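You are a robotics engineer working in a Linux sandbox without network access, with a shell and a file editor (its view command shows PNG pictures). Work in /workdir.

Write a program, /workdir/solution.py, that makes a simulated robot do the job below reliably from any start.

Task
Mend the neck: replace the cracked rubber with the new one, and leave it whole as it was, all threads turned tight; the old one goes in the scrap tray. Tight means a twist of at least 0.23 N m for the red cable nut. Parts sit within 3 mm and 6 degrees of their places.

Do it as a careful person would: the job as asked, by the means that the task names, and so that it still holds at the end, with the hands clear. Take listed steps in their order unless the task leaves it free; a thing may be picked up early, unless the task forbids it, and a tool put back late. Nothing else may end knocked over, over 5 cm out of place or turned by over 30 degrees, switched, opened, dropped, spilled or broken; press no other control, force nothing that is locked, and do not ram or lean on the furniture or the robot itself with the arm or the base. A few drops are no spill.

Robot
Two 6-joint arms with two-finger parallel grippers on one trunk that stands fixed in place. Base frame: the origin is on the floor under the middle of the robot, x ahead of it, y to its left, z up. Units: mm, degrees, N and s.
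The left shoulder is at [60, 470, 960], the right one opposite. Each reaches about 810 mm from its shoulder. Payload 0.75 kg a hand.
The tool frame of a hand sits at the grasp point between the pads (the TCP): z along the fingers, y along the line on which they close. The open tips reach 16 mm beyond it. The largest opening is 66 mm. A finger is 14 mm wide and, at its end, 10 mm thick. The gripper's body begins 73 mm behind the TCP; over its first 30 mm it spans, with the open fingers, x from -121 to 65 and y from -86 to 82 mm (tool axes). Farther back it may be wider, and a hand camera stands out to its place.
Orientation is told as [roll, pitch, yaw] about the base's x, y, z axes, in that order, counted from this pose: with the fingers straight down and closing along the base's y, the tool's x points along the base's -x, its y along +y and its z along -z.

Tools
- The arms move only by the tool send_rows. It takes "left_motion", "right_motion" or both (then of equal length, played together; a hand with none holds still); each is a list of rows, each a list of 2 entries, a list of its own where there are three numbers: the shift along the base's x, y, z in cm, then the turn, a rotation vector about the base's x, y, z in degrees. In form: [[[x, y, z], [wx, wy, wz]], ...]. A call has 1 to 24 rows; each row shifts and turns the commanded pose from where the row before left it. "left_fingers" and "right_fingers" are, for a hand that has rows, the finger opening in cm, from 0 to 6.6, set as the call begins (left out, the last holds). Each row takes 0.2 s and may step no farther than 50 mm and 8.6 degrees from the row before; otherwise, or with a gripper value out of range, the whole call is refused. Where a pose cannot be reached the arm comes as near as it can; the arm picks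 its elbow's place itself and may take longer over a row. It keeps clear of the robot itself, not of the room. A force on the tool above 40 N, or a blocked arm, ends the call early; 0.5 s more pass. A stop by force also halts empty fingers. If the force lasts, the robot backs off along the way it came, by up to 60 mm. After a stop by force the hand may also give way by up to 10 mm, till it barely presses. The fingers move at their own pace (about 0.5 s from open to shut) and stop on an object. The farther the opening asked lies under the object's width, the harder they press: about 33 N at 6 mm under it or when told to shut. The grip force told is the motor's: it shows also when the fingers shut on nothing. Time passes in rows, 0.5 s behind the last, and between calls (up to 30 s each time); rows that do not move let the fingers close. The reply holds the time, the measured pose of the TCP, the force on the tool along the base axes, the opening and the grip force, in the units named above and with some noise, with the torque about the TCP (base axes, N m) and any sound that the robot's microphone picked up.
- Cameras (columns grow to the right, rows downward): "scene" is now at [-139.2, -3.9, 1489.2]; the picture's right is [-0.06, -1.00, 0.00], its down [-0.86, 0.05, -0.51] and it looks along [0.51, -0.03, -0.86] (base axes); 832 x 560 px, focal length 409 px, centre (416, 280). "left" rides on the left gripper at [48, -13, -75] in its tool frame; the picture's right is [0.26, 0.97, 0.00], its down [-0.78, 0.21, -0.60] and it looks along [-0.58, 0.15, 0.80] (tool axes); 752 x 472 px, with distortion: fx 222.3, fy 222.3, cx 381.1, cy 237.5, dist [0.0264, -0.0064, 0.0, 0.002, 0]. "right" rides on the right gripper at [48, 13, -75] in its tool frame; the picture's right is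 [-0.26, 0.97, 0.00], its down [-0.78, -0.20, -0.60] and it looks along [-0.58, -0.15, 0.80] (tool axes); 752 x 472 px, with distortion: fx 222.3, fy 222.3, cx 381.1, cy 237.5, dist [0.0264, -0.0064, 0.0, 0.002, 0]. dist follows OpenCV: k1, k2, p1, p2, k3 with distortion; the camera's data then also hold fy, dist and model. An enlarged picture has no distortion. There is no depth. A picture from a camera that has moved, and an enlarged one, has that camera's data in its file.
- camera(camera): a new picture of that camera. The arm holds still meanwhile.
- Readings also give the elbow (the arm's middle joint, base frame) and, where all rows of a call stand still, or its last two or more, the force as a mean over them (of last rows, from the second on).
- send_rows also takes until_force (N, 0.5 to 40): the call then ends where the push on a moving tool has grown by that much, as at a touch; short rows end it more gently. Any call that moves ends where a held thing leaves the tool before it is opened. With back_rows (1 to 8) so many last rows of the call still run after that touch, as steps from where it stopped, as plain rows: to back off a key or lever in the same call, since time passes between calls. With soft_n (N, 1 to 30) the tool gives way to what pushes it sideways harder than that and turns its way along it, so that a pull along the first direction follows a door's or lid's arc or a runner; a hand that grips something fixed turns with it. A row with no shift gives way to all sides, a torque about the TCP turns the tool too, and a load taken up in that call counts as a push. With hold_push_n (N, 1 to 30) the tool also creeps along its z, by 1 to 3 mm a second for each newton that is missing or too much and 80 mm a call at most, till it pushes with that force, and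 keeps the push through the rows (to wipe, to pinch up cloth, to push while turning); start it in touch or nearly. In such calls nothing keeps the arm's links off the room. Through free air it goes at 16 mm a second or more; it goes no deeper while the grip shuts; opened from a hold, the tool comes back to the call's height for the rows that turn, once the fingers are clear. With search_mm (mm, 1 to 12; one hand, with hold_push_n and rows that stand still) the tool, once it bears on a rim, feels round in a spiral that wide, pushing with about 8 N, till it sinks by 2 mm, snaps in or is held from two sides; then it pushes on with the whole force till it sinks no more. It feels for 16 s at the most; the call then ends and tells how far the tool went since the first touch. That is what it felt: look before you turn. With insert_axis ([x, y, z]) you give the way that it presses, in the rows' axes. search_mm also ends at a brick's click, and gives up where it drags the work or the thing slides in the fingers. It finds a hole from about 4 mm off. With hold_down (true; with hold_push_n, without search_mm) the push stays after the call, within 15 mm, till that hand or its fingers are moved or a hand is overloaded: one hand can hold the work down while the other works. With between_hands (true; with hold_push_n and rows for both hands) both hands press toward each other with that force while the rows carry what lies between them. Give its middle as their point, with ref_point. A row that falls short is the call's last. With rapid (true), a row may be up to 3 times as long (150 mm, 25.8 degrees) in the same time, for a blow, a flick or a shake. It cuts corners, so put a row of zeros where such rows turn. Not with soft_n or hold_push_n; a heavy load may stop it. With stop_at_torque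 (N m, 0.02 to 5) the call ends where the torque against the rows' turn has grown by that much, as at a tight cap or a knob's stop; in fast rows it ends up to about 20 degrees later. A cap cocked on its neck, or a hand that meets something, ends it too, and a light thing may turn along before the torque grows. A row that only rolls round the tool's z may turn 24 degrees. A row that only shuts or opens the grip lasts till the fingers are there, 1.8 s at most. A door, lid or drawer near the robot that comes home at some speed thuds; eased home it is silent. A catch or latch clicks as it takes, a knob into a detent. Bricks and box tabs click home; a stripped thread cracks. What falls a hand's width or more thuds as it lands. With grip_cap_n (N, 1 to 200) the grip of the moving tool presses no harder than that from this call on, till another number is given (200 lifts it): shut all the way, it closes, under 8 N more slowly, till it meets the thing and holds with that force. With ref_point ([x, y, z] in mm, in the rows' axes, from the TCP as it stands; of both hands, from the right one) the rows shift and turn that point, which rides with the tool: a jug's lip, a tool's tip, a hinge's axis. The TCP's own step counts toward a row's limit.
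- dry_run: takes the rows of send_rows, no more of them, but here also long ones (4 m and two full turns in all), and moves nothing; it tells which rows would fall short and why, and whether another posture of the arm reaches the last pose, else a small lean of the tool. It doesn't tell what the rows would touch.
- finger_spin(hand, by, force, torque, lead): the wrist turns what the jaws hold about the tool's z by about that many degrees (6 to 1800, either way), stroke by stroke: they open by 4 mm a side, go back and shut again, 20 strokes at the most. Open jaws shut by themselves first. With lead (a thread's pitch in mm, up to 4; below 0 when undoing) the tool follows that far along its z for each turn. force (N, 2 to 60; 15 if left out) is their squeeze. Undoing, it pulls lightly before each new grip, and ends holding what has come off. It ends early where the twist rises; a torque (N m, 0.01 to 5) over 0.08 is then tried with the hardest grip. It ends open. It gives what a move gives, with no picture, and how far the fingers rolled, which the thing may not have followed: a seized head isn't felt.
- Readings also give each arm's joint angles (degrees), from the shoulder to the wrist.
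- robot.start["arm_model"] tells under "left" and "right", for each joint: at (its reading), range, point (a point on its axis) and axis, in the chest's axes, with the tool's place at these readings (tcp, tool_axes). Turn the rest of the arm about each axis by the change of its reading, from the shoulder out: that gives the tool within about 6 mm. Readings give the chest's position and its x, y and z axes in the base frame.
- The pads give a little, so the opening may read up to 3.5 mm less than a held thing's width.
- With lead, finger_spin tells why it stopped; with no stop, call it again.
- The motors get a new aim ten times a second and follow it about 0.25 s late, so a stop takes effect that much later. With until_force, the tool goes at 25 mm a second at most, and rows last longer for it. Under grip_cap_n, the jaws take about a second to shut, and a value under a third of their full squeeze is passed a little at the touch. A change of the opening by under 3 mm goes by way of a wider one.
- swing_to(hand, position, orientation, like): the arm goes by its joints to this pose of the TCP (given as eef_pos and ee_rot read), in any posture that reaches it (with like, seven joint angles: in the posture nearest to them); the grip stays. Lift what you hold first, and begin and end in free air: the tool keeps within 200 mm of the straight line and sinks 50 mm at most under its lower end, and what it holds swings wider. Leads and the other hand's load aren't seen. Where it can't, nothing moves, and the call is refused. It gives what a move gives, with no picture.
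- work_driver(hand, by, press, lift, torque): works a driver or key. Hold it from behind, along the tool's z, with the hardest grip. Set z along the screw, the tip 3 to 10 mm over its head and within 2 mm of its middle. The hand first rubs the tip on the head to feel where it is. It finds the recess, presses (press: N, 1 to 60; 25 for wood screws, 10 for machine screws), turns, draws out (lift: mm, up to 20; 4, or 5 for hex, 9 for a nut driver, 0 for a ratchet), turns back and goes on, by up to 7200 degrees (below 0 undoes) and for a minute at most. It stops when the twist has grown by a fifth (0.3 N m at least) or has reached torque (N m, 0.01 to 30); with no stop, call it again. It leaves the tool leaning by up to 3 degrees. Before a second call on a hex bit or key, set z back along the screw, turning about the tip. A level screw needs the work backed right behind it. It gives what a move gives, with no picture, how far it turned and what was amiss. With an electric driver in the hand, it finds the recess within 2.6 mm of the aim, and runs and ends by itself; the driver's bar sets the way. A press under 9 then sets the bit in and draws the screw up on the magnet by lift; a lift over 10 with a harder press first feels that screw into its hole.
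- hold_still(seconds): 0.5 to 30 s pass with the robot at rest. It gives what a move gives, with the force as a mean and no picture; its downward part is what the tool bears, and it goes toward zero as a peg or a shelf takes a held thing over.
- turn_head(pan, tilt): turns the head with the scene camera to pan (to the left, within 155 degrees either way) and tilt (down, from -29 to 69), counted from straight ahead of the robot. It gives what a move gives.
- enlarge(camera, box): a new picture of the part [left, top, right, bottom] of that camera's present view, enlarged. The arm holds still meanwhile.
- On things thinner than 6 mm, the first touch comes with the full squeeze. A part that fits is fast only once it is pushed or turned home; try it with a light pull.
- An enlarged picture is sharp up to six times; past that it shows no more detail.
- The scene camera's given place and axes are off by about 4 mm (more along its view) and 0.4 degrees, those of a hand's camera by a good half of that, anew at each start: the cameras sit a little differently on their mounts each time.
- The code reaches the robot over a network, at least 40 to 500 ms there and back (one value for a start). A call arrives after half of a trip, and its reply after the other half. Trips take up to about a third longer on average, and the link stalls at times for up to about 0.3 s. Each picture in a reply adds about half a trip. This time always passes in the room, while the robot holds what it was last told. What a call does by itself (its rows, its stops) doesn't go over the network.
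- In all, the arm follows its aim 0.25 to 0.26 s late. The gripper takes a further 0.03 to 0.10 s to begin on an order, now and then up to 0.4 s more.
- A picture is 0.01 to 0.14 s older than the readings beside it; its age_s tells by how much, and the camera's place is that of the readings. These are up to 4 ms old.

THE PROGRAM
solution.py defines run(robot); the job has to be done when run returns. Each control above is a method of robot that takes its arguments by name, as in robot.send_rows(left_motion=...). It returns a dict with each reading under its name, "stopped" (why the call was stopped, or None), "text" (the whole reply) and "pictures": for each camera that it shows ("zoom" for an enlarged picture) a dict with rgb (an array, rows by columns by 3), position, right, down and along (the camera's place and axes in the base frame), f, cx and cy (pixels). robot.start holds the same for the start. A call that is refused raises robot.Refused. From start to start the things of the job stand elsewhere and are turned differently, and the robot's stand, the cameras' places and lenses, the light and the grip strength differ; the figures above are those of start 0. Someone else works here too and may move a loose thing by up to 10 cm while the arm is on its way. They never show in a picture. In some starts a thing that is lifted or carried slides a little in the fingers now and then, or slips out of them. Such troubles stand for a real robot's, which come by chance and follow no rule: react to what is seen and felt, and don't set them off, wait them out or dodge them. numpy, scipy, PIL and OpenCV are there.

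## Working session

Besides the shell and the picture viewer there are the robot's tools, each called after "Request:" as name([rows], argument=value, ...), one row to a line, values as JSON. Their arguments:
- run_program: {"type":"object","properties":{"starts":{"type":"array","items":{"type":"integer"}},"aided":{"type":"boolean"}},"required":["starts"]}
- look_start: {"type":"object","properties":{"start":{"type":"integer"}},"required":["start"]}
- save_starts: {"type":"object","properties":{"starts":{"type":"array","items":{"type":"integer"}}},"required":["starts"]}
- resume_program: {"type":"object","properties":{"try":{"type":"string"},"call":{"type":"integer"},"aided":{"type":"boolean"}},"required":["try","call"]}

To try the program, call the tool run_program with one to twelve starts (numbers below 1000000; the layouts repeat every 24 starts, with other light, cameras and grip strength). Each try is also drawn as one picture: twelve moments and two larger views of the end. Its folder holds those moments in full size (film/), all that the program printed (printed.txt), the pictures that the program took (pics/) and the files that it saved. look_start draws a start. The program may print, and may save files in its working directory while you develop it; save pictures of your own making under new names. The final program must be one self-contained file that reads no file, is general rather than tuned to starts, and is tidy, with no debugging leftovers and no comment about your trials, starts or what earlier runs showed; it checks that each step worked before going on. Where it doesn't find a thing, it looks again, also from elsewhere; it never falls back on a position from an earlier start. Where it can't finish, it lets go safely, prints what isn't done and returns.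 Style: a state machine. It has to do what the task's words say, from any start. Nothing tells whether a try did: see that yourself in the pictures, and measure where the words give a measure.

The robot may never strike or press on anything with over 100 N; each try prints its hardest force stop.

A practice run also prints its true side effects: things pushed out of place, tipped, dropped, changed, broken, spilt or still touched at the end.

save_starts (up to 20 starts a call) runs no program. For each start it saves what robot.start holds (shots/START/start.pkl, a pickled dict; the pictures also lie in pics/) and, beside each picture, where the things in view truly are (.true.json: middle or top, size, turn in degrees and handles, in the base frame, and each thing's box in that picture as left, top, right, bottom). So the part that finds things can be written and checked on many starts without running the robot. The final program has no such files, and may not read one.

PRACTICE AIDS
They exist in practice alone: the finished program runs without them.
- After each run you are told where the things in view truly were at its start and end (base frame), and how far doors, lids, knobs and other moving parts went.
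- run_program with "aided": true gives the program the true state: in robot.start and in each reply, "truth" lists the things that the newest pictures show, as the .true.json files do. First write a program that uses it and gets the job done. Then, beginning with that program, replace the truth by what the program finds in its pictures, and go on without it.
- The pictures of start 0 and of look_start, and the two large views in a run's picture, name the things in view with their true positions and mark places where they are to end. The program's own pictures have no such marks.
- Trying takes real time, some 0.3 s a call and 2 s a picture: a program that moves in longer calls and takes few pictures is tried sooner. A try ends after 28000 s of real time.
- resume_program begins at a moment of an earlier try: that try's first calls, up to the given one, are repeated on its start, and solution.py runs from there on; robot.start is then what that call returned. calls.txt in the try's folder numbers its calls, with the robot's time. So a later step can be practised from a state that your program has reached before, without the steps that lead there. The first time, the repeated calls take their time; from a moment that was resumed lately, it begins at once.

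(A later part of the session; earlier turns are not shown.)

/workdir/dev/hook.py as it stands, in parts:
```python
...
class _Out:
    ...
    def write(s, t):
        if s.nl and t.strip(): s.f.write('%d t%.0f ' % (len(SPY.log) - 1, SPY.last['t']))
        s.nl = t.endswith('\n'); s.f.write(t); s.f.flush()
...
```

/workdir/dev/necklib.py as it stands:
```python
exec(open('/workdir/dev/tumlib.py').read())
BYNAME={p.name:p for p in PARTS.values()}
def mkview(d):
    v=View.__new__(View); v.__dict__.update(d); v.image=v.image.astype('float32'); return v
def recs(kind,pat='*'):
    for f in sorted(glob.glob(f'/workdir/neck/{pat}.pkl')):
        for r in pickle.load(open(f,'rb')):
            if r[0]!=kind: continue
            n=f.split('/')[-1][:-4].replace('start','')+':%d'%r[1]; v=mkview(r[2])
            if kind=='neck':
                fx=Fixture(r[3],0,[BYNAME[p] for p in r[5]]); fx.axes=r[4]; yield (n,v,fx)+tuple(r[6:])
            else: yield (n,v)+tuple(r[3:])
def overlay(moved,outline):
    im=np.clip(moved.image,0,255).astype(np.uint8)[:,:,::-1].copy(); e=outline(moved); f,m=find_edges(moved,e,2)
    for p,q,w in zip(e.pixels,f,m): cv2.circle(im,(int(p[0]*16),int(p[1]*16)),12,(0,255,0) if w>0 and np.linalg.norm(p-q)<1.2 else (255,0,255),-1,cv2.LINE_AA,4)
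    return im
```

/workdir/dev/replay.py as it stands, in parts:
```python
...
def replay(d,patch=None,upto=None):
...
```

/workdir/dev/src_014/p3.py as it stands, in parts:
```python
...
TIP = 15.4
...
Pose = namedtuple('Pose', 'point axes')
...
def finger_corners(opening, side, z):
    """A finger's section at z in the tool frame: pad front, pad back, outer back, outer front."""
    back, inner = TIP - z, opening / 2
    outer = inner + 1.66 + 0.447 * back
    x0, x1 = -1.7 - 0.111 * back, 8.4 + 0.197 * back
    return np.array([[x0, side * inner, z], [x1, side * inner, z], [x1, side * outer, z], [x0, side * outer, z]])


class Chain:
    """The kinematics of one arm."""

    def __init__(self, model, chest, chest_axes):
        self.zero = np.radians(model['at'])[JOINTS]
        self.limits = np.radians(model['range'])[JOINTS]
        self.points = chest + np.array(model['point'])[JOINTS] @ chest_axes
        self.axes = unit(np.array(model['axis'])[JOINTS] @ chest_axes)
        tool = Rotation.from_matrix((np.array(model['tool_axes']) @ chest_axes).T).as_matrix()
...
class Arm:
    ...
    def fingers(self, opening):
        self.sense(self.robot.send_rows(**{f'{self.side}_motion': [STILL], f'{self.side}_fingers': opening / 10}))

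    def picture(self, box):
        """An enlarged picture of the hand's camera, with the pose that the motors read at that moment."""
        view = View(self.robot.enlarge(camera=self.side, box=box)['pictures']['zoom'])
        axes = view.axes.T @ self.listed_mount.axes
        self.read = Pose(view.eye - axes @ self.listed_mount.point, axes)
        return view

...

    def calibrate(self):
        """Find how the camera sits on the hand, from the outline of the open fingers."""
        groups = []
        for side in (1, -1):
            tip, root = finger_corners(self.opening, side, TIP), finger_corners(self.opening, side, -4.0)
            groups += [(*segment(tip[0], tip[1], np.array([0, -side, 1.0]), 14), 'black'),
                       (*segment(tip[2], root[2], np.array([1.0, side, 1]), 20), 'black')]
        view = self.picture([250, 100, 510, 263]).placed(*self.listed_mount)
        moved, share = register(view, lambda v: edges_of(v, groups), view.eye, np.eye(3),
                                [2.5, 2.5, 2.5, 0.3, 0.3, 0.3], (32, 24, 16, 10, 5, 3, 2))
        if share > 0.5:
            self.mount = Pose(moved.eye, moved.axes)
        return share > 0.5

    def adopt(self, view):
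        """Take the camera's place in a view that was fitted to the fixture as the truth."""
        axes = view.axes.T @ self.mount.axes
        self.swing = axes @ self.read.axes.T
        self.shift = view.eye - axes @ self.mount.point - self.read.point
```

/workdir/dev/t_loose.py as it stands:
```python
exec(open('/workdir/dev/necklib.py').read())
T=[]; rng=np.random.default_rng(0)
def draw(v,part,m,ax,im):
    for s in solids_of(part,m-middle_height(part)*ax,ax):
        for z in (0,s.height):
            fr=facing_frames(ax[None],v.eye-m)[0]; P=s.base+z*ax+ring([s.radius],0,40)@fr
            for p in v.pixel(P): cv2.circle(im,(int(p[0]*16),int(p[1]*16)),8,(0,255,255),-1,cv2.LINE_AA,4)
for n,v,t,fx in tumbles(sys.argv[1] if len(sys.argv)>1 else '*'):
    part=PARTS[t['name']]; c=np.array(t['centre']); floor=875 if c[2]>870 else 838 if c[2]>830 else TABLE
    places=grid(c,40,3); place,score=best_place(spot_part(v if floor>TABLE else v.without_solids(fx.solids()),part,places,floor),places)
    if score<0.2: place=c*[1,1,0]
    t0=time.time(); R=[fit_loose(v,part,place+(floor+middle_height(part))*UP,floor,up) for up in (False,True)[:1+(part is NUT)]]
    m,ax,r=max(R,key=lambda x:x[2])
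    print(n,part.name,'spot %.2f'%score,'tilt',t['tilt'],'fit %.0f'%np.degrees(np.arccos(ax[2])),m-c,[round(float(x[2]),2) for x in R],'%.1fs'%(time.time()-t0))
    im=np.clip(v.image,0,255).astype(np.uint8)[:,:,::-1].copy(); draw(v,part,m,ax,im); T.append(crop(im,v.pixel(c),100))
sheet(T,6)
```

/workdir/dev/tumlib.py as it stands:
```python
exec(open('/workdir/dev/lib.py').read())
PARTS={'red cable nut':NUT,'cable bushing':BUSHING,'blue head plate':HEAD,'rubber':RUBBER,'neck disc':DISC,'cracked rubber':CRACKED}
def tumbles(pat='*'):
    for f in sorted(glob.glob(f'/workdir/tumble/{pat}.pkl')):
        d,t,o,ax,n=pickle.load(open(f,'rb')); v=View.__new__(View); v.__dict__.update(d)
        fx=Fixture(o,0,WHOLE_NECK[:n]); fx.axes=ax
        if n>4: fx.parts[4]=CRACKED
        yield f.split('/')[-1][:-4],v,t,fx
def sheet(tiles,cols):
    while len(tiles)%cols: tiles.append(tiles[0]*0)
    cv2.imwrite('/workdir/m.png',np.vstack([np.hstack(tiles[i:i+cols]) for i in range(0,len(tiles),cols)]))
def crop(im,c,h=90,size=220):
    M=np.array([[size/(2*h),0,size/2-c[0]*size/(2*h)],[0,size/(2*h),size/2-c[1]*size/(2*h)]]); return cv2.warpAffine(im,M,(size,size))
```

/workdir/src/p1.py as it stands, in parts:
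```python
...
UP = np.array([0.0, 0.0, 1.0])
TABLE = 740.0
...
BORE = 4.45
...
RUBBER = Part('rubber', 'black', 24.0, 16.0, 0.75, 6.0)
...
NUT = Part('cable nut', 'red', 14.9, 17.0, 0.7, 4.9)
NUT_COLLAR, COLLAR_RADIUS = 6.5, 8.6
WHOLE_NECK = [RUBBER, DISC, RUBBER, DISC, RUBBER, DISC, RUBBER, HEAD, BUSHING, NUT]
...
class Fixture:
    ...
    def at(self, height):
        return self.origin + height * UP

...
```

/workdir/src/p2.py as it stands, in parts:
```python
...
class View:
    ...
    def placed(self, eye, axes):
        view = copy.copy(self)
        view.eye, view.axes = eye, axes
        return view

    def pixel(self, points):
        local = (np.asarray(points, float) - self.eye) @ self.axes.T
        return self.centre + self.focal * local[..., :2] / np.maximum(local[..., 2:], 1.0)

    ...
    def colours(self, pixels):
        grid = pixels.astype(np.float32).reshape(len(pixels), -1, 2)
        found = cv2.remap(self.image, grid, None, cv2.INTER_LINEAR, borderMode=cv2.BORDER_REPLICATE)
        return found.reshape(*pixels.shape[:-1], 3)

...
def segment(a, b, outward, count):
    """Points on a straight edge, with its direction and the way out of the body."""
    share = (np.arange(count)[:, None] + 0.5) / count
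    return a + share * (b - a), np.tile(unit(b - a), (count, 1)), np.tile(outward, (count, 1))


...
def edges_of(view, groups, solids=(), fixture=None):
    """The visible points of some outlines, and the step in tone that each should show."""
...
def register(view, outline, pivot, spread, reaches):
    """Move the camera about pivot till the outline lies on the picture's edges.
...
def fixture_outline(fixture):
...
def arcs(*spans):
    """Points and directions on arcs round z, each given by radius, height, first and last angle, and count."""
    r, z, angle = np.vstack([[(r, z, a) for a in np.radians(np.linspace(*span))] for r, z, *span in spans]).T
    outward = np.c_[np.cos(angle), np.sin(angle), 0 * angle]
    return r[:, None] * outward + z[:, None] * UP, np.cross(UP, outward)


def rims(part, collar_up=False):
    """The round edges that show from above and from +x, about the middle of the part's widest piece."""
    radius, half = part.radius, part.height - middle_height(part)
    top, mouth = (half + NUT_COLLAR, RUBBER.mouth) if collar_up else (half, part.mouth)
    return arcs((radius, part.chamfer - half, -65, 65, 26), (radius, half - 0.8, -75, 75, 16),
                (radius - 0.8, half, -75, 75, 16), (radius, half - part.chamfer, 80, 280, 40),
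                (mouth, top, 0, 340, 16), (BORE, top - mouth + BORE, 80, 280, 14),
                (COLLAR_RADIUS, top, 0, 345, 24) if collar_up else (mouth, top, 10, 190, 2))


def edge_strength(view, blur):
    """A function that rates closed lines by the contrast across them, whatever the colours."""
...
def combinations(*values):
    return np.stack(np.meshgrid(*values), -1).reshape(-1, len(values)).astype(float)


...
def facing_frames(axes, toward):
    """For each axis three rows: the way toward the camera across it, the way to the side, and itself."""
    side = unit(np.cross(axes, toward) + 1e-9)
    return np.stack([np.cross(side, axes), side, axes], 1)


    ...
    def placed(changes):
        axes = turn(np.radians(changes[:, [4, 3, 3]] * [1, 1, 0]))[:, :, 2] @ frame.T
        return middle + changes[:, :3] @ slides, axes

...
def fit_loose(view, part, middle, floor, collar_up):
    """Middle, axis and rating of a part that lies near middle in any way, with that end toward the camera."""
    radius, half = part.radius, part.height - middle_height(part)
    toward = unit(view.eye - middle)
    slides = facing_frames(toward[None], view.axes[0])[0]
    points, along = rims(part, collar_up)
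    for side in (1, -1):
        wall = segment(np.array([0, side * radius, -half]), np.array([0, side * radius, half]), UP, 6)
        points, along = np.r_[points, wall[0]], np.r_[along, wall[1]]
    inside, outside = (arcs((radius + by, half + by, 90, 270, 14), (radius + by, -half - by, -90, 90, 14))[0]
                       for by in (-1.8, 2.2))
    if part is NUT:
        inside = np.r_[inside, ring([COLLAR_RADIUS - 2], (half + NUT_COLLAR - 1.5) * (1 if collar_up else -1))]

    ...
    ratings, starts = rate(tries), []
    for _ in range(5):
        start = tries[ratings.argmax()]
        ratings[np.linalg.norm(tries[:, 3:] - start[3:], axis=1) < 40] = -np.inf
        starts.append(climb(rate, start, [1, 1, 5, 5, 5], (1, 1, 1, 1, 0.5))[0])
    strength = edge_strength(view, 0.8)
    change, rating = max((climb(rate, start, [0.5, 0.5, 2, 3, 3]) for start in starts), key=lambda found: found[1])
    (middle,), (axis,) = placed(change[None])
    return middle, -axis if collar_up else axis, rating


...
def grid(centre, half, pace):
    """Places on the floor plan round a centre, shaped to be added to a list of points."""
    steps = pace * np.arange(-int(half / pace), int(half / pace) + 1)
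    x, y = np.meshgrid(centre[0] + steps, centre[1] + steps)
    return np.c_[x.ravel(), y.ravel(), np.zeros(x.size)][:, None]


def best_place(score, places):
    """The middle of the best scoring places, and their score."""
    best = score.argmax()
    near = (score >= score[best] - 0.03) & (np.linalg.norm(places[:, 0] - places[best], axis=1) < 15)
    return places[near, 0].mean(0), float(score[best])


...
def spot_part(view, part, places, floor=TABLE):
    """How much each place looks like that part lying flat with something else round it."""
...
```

```bash
cd /workdir && cat > dev/grab_fetch.py <<'E'
import sys,pickle,os; sys.path.insert(0,'/workdir/dev')
from replay import replay
os.makedirs('/workdir/flat',exist_ok=True)
INV={'cable nut': 'red cable nut', 'bushing': 'cable bushing', 'head plate': 'blue head plate'}
for d in sys.argv[1:]:
    def patch(G,r):
        fp=G['fit_part']
        def fit_part(view,part,base,*a):
            res=fp(view,part,base,*a); f=sys._getframe(1)
            if f.f_code.co_name=='fetch':
                fx=f.f_locals['self'].fixture
                pickle.dump((dict(view.__dict__,image=view.image.astype('float16')),dict(name=INV.get(part.name,part.name),centre=(res[0]+[0,0,part.height/2]).tolist(),tilt=0),fx.origin,fx.axes,len(fx.parts)),open('/workdir/tumble/f%s_%d.pkl'%(d.split('/')[-1].replace('_start','s'),r.i),'wb'))
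            return res
        G['fit_part']=fit_part
    try: replay(d,patch)
    except Exception as e: print('stop',repr(e)[:60])
E
python3 dev/grab_fetch.py runs/014_start13 runs/013_start4 > /dev/null & python3 dev/grab_fetch.py runs/014_start7 runs/014_start17 runs/013_start13 >/dev/null; wait; ls tumble | grep -c ^f
sed -i "s/v.__dict__.update(d)$/v.__dict__.update(d); v.image=v.image.astype('float32')/" dev/tumlib.py
python3 - <<'E'
s=open('/workdir/src/p2.py').read()
s=s.replace("""def rims(part, collar_up=False):""","""def rims(part, collar_up=False, mouth_points=16):""")
s=s.replace("""    return arcs((radius, part.chamfer - half, -65, 65, 26), (radius, half - 0.8, -75, 75, 16),
                (radius - 0.8, half, -75, 75, 16), (radius, half - part.chamfer, 80, 280, 40),
                (mouth, top, 0, 340, 16), (BORE, top - mouth + BORE, 80, 280, 14),
                (COLLAR_RADIUS, top, 0, 345, 24) if collar_up else (mouth, top, 10, 190, 2))
""","""    spans = [(radius, part.chamfer - half, -65, 65, 26), (radius, half - 0.8, -75, 75, 16),
             (radius - 0.8, half, -75, 75, 16), (radius, half - part.chamfer, 80, 280, 40),
             (mouth, top, 0, 340, mouth_points), (BORE, top - mouth + BORE, 80, 280, mouth_points - 2)]
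    return arcs(*spans, *[(COLLAR_RADIUS, top, 0, 345, 24)] * collar_up)
""")
s=s.replace("points, along = rims(part, collar_up)","points, along = rims(part, collar_up, 40 if part is NUT else 16)")
open('/workdir/src/p2.py','w').write(s)
E
(python3 dev/t_loose.py '[0-9]*' | grep nut > /tmp/a.txt &  python3 dev/t_loose.py 'f*' > /tmp/b.txt; wait); cat /tmp/a.txt /tmp/b.txt | awk '{$1=$1};1' | sed 's/tilt 0 //; s/spot //'
```

```text
31
0_91 cable nut 0.80 tilt 180 fit 176 [ 5.5 -0.8 -5. ] [2.52, 2.78] 5.1s
14_115 cable nut 1.00 tilt 180 fit 179 [-9.3 5.1 -5.1] [2.89, 3.0] 5.3s
14_97 cable nut 1.00 tilt 180 fit 1 [-11.1 4.8 1.9] [3.42, 3.25] 5.1s
2_108 cable nut 0.79 tilt 180 fit 178 [ 6.8 7.4 -4.1] [2.65, 3.01] 5.4s
2_127 cable nut 0.97 tilt 180 fit 180 [ 6.3 7.8 -3.9] [2.86, 3.24] 6.2s
2_145 cable nut 0.94 tilt 180 fit 179 [ 7.2 7.3 -4.1] [2.79, 3.22] 6.7s
3_93 cable nut 0.97 tilt 180 fit 179 [12.8 2.5 -4.5] [2.79, 3.18] 5.3s
9_90 cable nut 0.73 tilt 92 fit 92 [-6. -3.4 -0.8] [3.19, 2.32] 6.3s
f013s13_217 rubber 1.00 fit 0 [-0.1 0. 0.2] [3.26] 1.8s
f013s13_234 rubber 1.00 fit 1 [ 0. -0.2 0.2] [3.24] 2.0s
f013s13_259 neck disc 1.00 fit 2 [-0.2 0.1 1. ] [2.95] 1.6s
f013s13_296 neck disc 1.00 fit 1 [-0.4 0.1 1.1] [2.97] 1.6s
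f013s13_315 rubber 1.00 fit 0 [-0.1 0.1 0.3] [3.23] 1.9s
f013s13_334 head plate 1.00 fit 1 [-0.4 0.4 1. ] [2.95] 2.2s
f013s13_354 head plate 1.00 fit 2 [-0.4 0.4 0.8] [2.92] 2.0s
f013s13_373 bushing 1.00 fit 2 [-0.5 0.1 1.2] [3.35] 2.0s
f013s4_180 rubber 1.00 fit 2 [-0.1 0.4 0.7] [3.3] 2.3s
f013s4_203 neck disc 1.00 fit 0 [-1. 0.3 1.3] [3.08] 2.7s
f013s4_223 neck disc 1.00 fit 1 [-1. 0.2 1.4] [3.09] 2.5s
f013s4_243 rubber 1.00 fit 0 [-0.1 -0. 0.4] [3.21] 2.4s
f013s4_262 head plate 1.00 fit 1 [-0.9 0.1 1.9] [2.86] 1.8s
f013s4_282 bushing 1.00 fit 3 [-0.5 0.1 1.1] [3.33] 2.2s
f013s4_305 cable nut 1.00 fit 0 [ 0.3 -0.6 1.5] [3.23, 2.55] 6.7s
f014s13_173 rubber 1.00 fit 1 [-0.1 -0. 0.3] [3.21] 2.4s
f014s13_211 neck disc 1.00 fit 1 [-0.2 1.2 1.6] [3.24] 2.4s
f014s13_239 rubber 1.00 fit 1 [-0.2 0.1 0.3] [3.2] 2.5s
f014s13_262 head plate 1.00 fit 1 [-0.5 0.1 1.3] [2.86] 2.4s
f014s13_285 bushing 1.00 fit 2 [-0.4 0.2 1. ] [3.33] 2.2s
f014s13_306 cable nut 1.00 fit 179 [1. 0.4 1.9] [2.75, 2.88] 6.1s
f014s13_326 cable nut 1.00 fit 179 [ 0.6 -0.2 1.5] [3.0, 3.12] 5.4s
f014s13_346 cable nut 1.00 fit 179 [ 0.7 -0.4 1.6] [2.98, 3.08] 6.4s
f014s17_175 rubber 1.00 fit 1 [0.2 0.2 0.2] [3.38] 2.1s
f014s17_195 rubber 1.00 fit 1 [-0.1 -0.3 0.5] [3.15] 1.9s
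f014s17_216 neck disc 1.00 fit 0 [-0.7 -0.8 1.3] [2.75] 2.0s
f014s17_240 neck disc 1.00 fit 0 [-0.5 -0.6 1.2] [2.77] 2.1s
f014s7_190 rubber 1.00 fit 1 [0. 0.1 0.3] [3.23] 2.0s
f014s7_223 neck disc 1.00 fit 1 [-0.4 0.2 1. ] [2.94] 2.1s
f014s7_249 rubber 1.00 fit 1 [-0.1 -0.1 0.2] [3.18] 2.1s
f014s7_270 head plate 1.00 fit 0 [-0.3 -0.2 0.8] [3.01] 2.1s
```

```bash
cd /workdir && python3 - <<'E'
exec(open('/workdir/dev/necklib.py').read())
D=[]
for n,v,t,fx in tumbles('*'):
    if t['name']=='red cable nut' and n in ('14_115','2_127','3_93','f014s13_326','f014s13_346','f014s13_306'):
        places=grid(np.array(t['centre']),40,3); place,score=best_place(spot_part(v,NUT,places),places)
        m,ax,r=fit_loose(v,NUT,place+748*UP,TABLE,True); D.append((v,m,-ax,edge_strength(v,0.8)))
def sc(r,z,a=(0,345)):
    p,al=arcs((r,z,*a,24)); o=[]
    for v,m,ax,st in D:
        fr=facing_frames(ax[None],v.eye-m); o.append(st(m+p@fr,al@fr)[0])
    return np.mean(o)
np.set_printoptions(precision=2)
R=np.arange(4,10.1,0.5); print('    ',R)
for z in (9.25,10.25,10.75,11.25,11.75,12.25,12.75): print(z,np.array([sc(r,z) for r in R]))
print('foot'); 
for z in (4.25,5.25,6.25): print(z,np.array([sc(r,z,(-70,70)) for r in R]))
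E
```

```text
     [ 4.   4.5  5.   5.5  6.   6.5  7.   7.5  8.   8.5  9.   9.5 10. ]
9.25 [2.44 2.64 2.39 1.63 0.94 0.87 0.94 1.08 1.53 1.8  1.56 1.39 1.13]
10.25 [2.56 2.73 2.4  1.69 1.09 0.68 0.66 0.87 1.53 2.13 1.93 1.19 0.94]
10.75 [2.53 2.66 2.24 1.83 1.31 0.56 0.46 0.92 1.57 2.19 2.   1.1  0.98]
11.25 [2.42 2.48 2.02 1.99 1.47 0.47 0.31 1.01 1.61 2.16 1.96 1.13 1.08]
11.75 [2.22 2.18 1.99 2.07 1.55 0.46 0.29 1.08 1.7  2.   1.8  1.27 1.18]
12.25 [1.93 1.85 2.   2.06 1.53 0.55 0.4  1.12 1.73 1.82 1.61 1.44 1.29]
12.75 [1.56 1.68 1.96 1.96 1.43 0.76 0.62 1.14 1.66 1.63 1.54 1.56 1.41]
foot
4.25 [1.   0.82 1.15 1.51 1.8  2.02 1.86 1.51 1.49 1.48 1.22 1.09 0.98]
5.25 [1.32 0.87 0.82 1.2  1.63 2.06 2.12 1.77 1.37 1.53 1.34 1.14 1.06]
6.25 [1.8  1.13 0.74 0.85 1.31 1.8  2.26 2.18 1.51 1.41 1.46 1.19 1.11]
```

```bash
cd /workdir && python3 - <<'E'
s=open('/workdir/src/p2.py').read()
s=s.replace("top, mouth = (half + NUT_COLLAR, RUBBER.mouth) if collar_up else (half, part.mouth)","top, mouth = (half + NUT_COLLAR - 0.5, COLLAR_MOUTH) if collar_up else (half, part.mouth)")
s=s.replace("    return middle, -axis if collar_up else axis, rating\n","    return (middle, -axis, rating + 0.1) if collar_up else (middle, axis, rating)\n")
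open('/workdir/src/p2.py','w').write(s)
s=open('/workdir/src/p1.py').read()
s=s.replace("NUT_COLLAR, COLLAR_RADIUS = 6.5, 8.6","NUT_COLLAR, COLLAR_RADIUS, COLLAR_MOUTH = 6.5, 8.6, 5.4")
open('/workdir/src/p1.py','w').write(s)
s=open('/workdir/src/p3.py').read()
a=s.index("    def calibrate(self):"); b=s.index("    def adopt(")
s=s[:a]+'''    def calibrate(self):
        """Find how the camera sits on the hand, from the outline of the open fingers."""
        moved, share = fit_fingers(self.picture([250, 100, 510, 263]).placed(*self.listed_mount), self.opening)
        if share > 0.5:
            self.mount = Pose(moved.eye, moved.axes)
        return share > 0.5

'''+s[b:]
s=s.replace('''class Chain:''','''def fit_fingers(view, opening):
    """A view in the tool frame, moved till the fingers' outline fits, and the share of it that is confirmed."""
    groups = []
    for side in (1, -1):
        tip, root = finger_corners(opening, side, TIP), finger_corners(opening, side, -4.0)
        groups += [(*segment(tip[0], tip[1], np.array([0, -side, 1.0]), 14), 'black'),
                   (*segment(tip[2], root[2], np.array([1.0, side, 1]), 20), 'black')]
    edges = edges_of(view, groups)
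    shifts = combinations(*[np.arange(-7, 7.1, 0.7)] * 3)
    pixels = view.pixel(edges.points - shifts[:, None])
    inner, outer = (view.colours(pixels + by * edges.normals).max(2) < 85 for by in (-4, 4))
    shift = shifts[((inner & ~outer).mean(1) - 0.002 * (shifts ** 2).sum(1)).argmax()]
    return register(view.placed(view.eye + shift, view.axes), lambda v: edges_of(v, groups), view.eye + shift,
                    [2.5, 2.5, 2.5, 0.3, 0.3, 0.3], (10, 7, 5, 3, 2))


class Chain:''')
open('/workdir/src/p3.py','w').write(s)
E
python3 - <<'E'
exec(open('/workdir/dev/necklib.py').read())
for n,v,op,share,eye in recs('fingers'):
    m,s=fit_fingers(v,op); print(n,'%.2f->%.2f'%(share,s),m.eye-v.eye,m.eye-eye, end=' | ')
print()
low=[]
for n,v,fx,pivot,first,share,eye,axes in recs('neck'):
    ol=fixture_outline(fx)
    if first: m,s=register(v,ol,pivot,[6,6,8,3,3,3],(30,24,18,12,8,5,3,2))
    else: m,s=register(v,ol,pivot,[3,3,3,1,1,1],(12,8,5,3,2))
    m2,s2=register(m,ol,pivot,[3,3,3,2,2,2],(16,12,8,5,3,2))
    tip=fx.at(902); d=lambda a,b: (b.eye+b.axes.T@a.axes@(tip-a.eye))-tip
    low.append((s,s2,n,first,d(m,m2)))
low.sort(key=lambda x:x[0])
for l in low[:10]: print('%.2f %.2f'%l[:2],*l[2:])
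print(np.percentile([l[0] for l in low],[10,50,90]).round(2).tolist(),np.percentile([np.hypot(*l[4][:2]) for l in low],[50,90,99]))
E
```

```text
013_13:11 0.96->0.96 [-0.8  0.8 -0.5] [-0.  0. -0.] | 013_13:17 1.00->1.00 [ 0.5  2.  -3.1] [ 0.   0.1 -0. ] | 013_3:11 1.00->1.00 [ 4.  -2.3 -7.1] [ 0.  -0.2 -0. ] | 013_3:17 0.82->0.82 [-0.3  0.  -2.4] [-0. -0. -0.] | 013_4:11 0.93->0.93 [-0.8  0.2 -2.1] [-0.  0. -0.] | 013_4:17 0.87->0.87 [ 1.5 -1.7 -4.9] [-0. -0. -0.] | 013_7:11 0.79->0.78 [ 1.8 -1.  -3.6] [ 0.3 -0.6 -1.2] | 013_7:17 1.00->1.00 [-2.2 -0.8  1.8] [-0. -0. -0.] | 014_13:11 0.99->0.99 [-0.7  0.8 -0.5] [-0.  0. -0.] | 014_13:17 1.00->1.00 [ 0.5  2.  -3.1] [ 0.   0.1 -0. ] | 014_17:11 1.00->1.00 [-0.9  1.2 -1.1] [ 0.   0.1 -0. ] | 014_17:17 1.00->1.00 [ 0.6 -0.2 -0.6] [ 0. -0. -0.] | 014_7:11 0.78->0.75 [ 1.9 -1.1 -3.7] [ 0.3 -0.6 -1.2] | 014_7:17 1.00->1.00 [-2.2 -0.8  1.8] [-0. -0. -0.] | 015_0:11 1.00->1.00 [-1.1 -1.8 -1.4] [-0.  -0.1 -0. ] | 015_0:17 0.88->0.88 [ 1.6  1.2 -1.6] [ 0.   0.1 -0. ] | 015_14:11 0.87->0.87 [ 1.7  0.1 -4.1] [ 0.  0. -0.] | 015_14:17 1.00->1.00 [ 0.1 -1.6 -3.6] [ 0.  -0.1 -0. ] | 015_2:11 0.75->0.75 [ 3.3  1.5 -4.5] [0. 0. 0.] | 015_2:17 0.85->0.85 [1.8 0.4 0. ] [0. 0. 0.] | 015_20:11 0.31->0.90 [ 5.2 -2.2 -4.4] [ 3.5 -0.1 -0.1] | 015_3:11 1.00->1.00 [ 4.  -2.3 -7.1] [ 0.  -0.2 -0. ] | 015_3:17 0.87->0.87 [-0.3  0.1 -2.4] [-0.  0. -0.] | 015_9:11 1.00->1.00 [ 1.9 -1.1 -6. ] [ 0.  -0.1 -0. ] | 015_9:17 0.85->0.85 [-0.9  0.5 -2.1] [-0.  0. -0.] | 
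0.59 0.59 013_13:346 False [ 0. -0.  0.]
0.62 0.62 014_13:188 False [-0.  0.  0.]
0.66 0.65 014_13:182 False [ 0.1  0.1 -0.1]
0.68 0.68 014_13:409 False [-0.  0.  0.]
0.68 0.68 014_13:414 False [ 0.  0. -0.]
0.68 0.69 014_13:391 False [ 0. -0. -0.]
0.69 0.69 014_13:200 False [-0. -0.  0.]
0.69 0.68 014_13:85 False [ 0. -0. -0.]
0.69 0.68 014_17:229 False [-0.  -0.2 -0. ]
0.69 0.69 014_13:382 False [-0.  0.  0.]
[0.7, 0.88, 0.92] [0.  0.  0.1]
```

```bash
cd /workdir && wc -l src/*.py && cat mk.sh && cat src/p1.py
```

```text
  125 src/p1.py
  430 src/p2.py
  284 src/p3.py
  750 src/p4.py
 1589 total
#!/bin/bash
# ./mk.sh final | ./mk.sh [extra files]
cd /workdir
if [ "$1" = final ]; then cat src/p*.py > solution.py; else cat src/p*.py "$@" dev/hook.py > solution.py; fi
python3 -m py_compile solution.py
"""Replace the cracked rubber of the dummy neck and tighten the cable nut again."""
import contextlib
import copy
from collections import Counter, namedtuple

import cv2
import numpy as np
from scipy.spatial.transform import Rotation

# ---------------------------------------------------------------- the things (mm)

UP = np.array([0.0, 0.0, 1.0])
TABLE = 740.0
FIRST_SEAT = 772.0
ROD_TIP = 902.0
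ROD_RADIUS = 4.0
PITCH = 1.25
BORE = 4.45

Part = namedtuple('Part', 'name colour radius height chamfer mouth')
RUBBER = Part('rubber', 'black', 24.0, 16.0, 0.75, 6.0)
CRACKED = Part('cracked rubber', 'brown', 24.0, 16.0, 0.75, 6.0)
DISC = Part('neck disc', 'metal', 28.5, 9.0, 0.2, 6.0)
HEAD = Part('head plate', 'blue', 28.5, 12.0, 0.4, 6.0)
BUSHING = Part('bushing', 'white', 11.0, 14.0, 0.4, 6.0)
NUT = Part('cable nut', 'red', 14.9, 17.0, 0.7, 4.9)
NUT_COLLAR, COLLAR_RADIUS, COLLAR_MOUTH = 6.5, 8.6, 5.4
WHOLE_NECK = [RUBBER, DISC, RUBBER, DISC, RUBBER, DISC, RUBBER, HEAD, BUSHING, NUT]

TRAY_HALF = np.array([50.0, 60.0])
TRAY_FLOOR = 744.0

# Usual colour of each surface, then how much its brightness and its hue vary.
COLOURS = dict(mat=((108, 138, 115), 0.25, 0.045), plate=((68, 68, 76), 0.14, 0.045),
               metal=((150, 150, 150), 0.3, 0.045), white=((185, 183, 180), 0.2, 0.045),
               black=((32, 32, 33), 0.16, 0.045), blue=((40, 75, 150), 0.3, 0.12),
               red=((150, 45, 40), 0.3, 0.12), brown=((100, 76, 46), 0.25, 0.1),
               yellow=((158, 135, 40), 0.3, 0.12))

Solid = namedtuple('Solid', 'base axis radius height colour')


def unit(v):
    return v / np.linalg.norm(v, axis=-1, keepdims=True)


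def turn(vector):
    return Rotation.from_rotvec(vector).as_matrix()


def turn_vector(matrix):
    return Rotation.from_matrix(matrix).as_rotvec()


def about_z(degrees):
    return turn(UP * np.radians(degrees))


def collar(part):
    return NUT_COLLAR if part is NUT else 0.0


def middle_height(part):
    """How far the middle of a part's widest piece lies above its underside."""
    return (part.height + collar(part)) / 2


def depth_below(part, rise):
    """How far a part reaches down from that middle, where its axis has this upward component."""
    level = np.sqrt(np.maximum(1 - rise ** 2, 0))
    rim = part.radius * level + (part.height - middle_height(part)) * np.abs(rise)
    return np.maximum(rim, COLLAR_RADIUS * level + middle_height(part) * rise)


def solids_of(part, base, axis=UP):
    """The cylinders that make up a part whose underside has its middle at base."""
    low = part.chamfer + collar(part)
    solids = [Solid(base + low * axis, axis, part.radius, part.height - part.chamfer - low, part.colour)]
    if part is NUT:
        solids.append(Solid(base, axis, COLLAR_RADIUS, NUT_COLLAR, part.colour))
    return solids


def seat(level):
    """Height at which the part of that level rests, counted from the bottom of the neck."""
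    return FIRST_SEAT + sum(part.height for part in WHOLE_NECK[:level])


class Fixture:
    """The base plate with its rod, and the parts that are on the rod."""

    def __init__(self, xy, yaw, parts):
        self.origin = np.array([xy[0], xy[1], 0.0])
        self.axes = about_z(yaw)
        self.parts = list(parts)

    def at(self, height):
        return self.origin + height * UP

    def solids(self):
        solids = [Solid(self.at(759.0), UP, 34.1, 0.8, 'metal'), Solid(self.at(760.0), UP, 29.0, 12.0, 'metal')]
        for level, part in enumerate(self.parts):
            solids += solids_of(part, self.at(seat(level)))
        top = seat(len(self.parts))
        if top < ROD_TIP - 10:
            solids.append(Solid(self.at(top), UP, ROD_RADIUS, ROD_TIP - 4 - top, 'metal'))
        return solids

    def plate_edges(self, eye):
        """Outline of the base plate and of its label."""
        groups = []
        for quarter in range(4):
            out, along = (self.axes @ about_z(90 * quarter)).T[:2]
            near = (eye - self.origin) @ out > 60
            middle = self.at(TABLE) + 59.4 * out if near else self.at(750.1) + 60.2 * out
            groups.append((*segment(middle - 55 * along, middle + 55 * along, out, 30), 'plate'))
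        corners = np.array([[-54.7, -32.2, 752], [-43.6, -32.2, 752], [-43.6, 32.2, 752], [-54.7, 32.2, 752]])
        corners = self.origin + corners @ self.axes.T
        for a, b, count in zip(corners, np.roll(corners, -1, 0), (5, 20, 5, 20)):
            groups.append((*segment(a, b, np.cross(unit(b - a), UP), count), 'white'))
        return groups

    def on_plate(self, points):
        return np.abs((points - self.origin) @ self.axes)[:, :2].max(1) < 60
```

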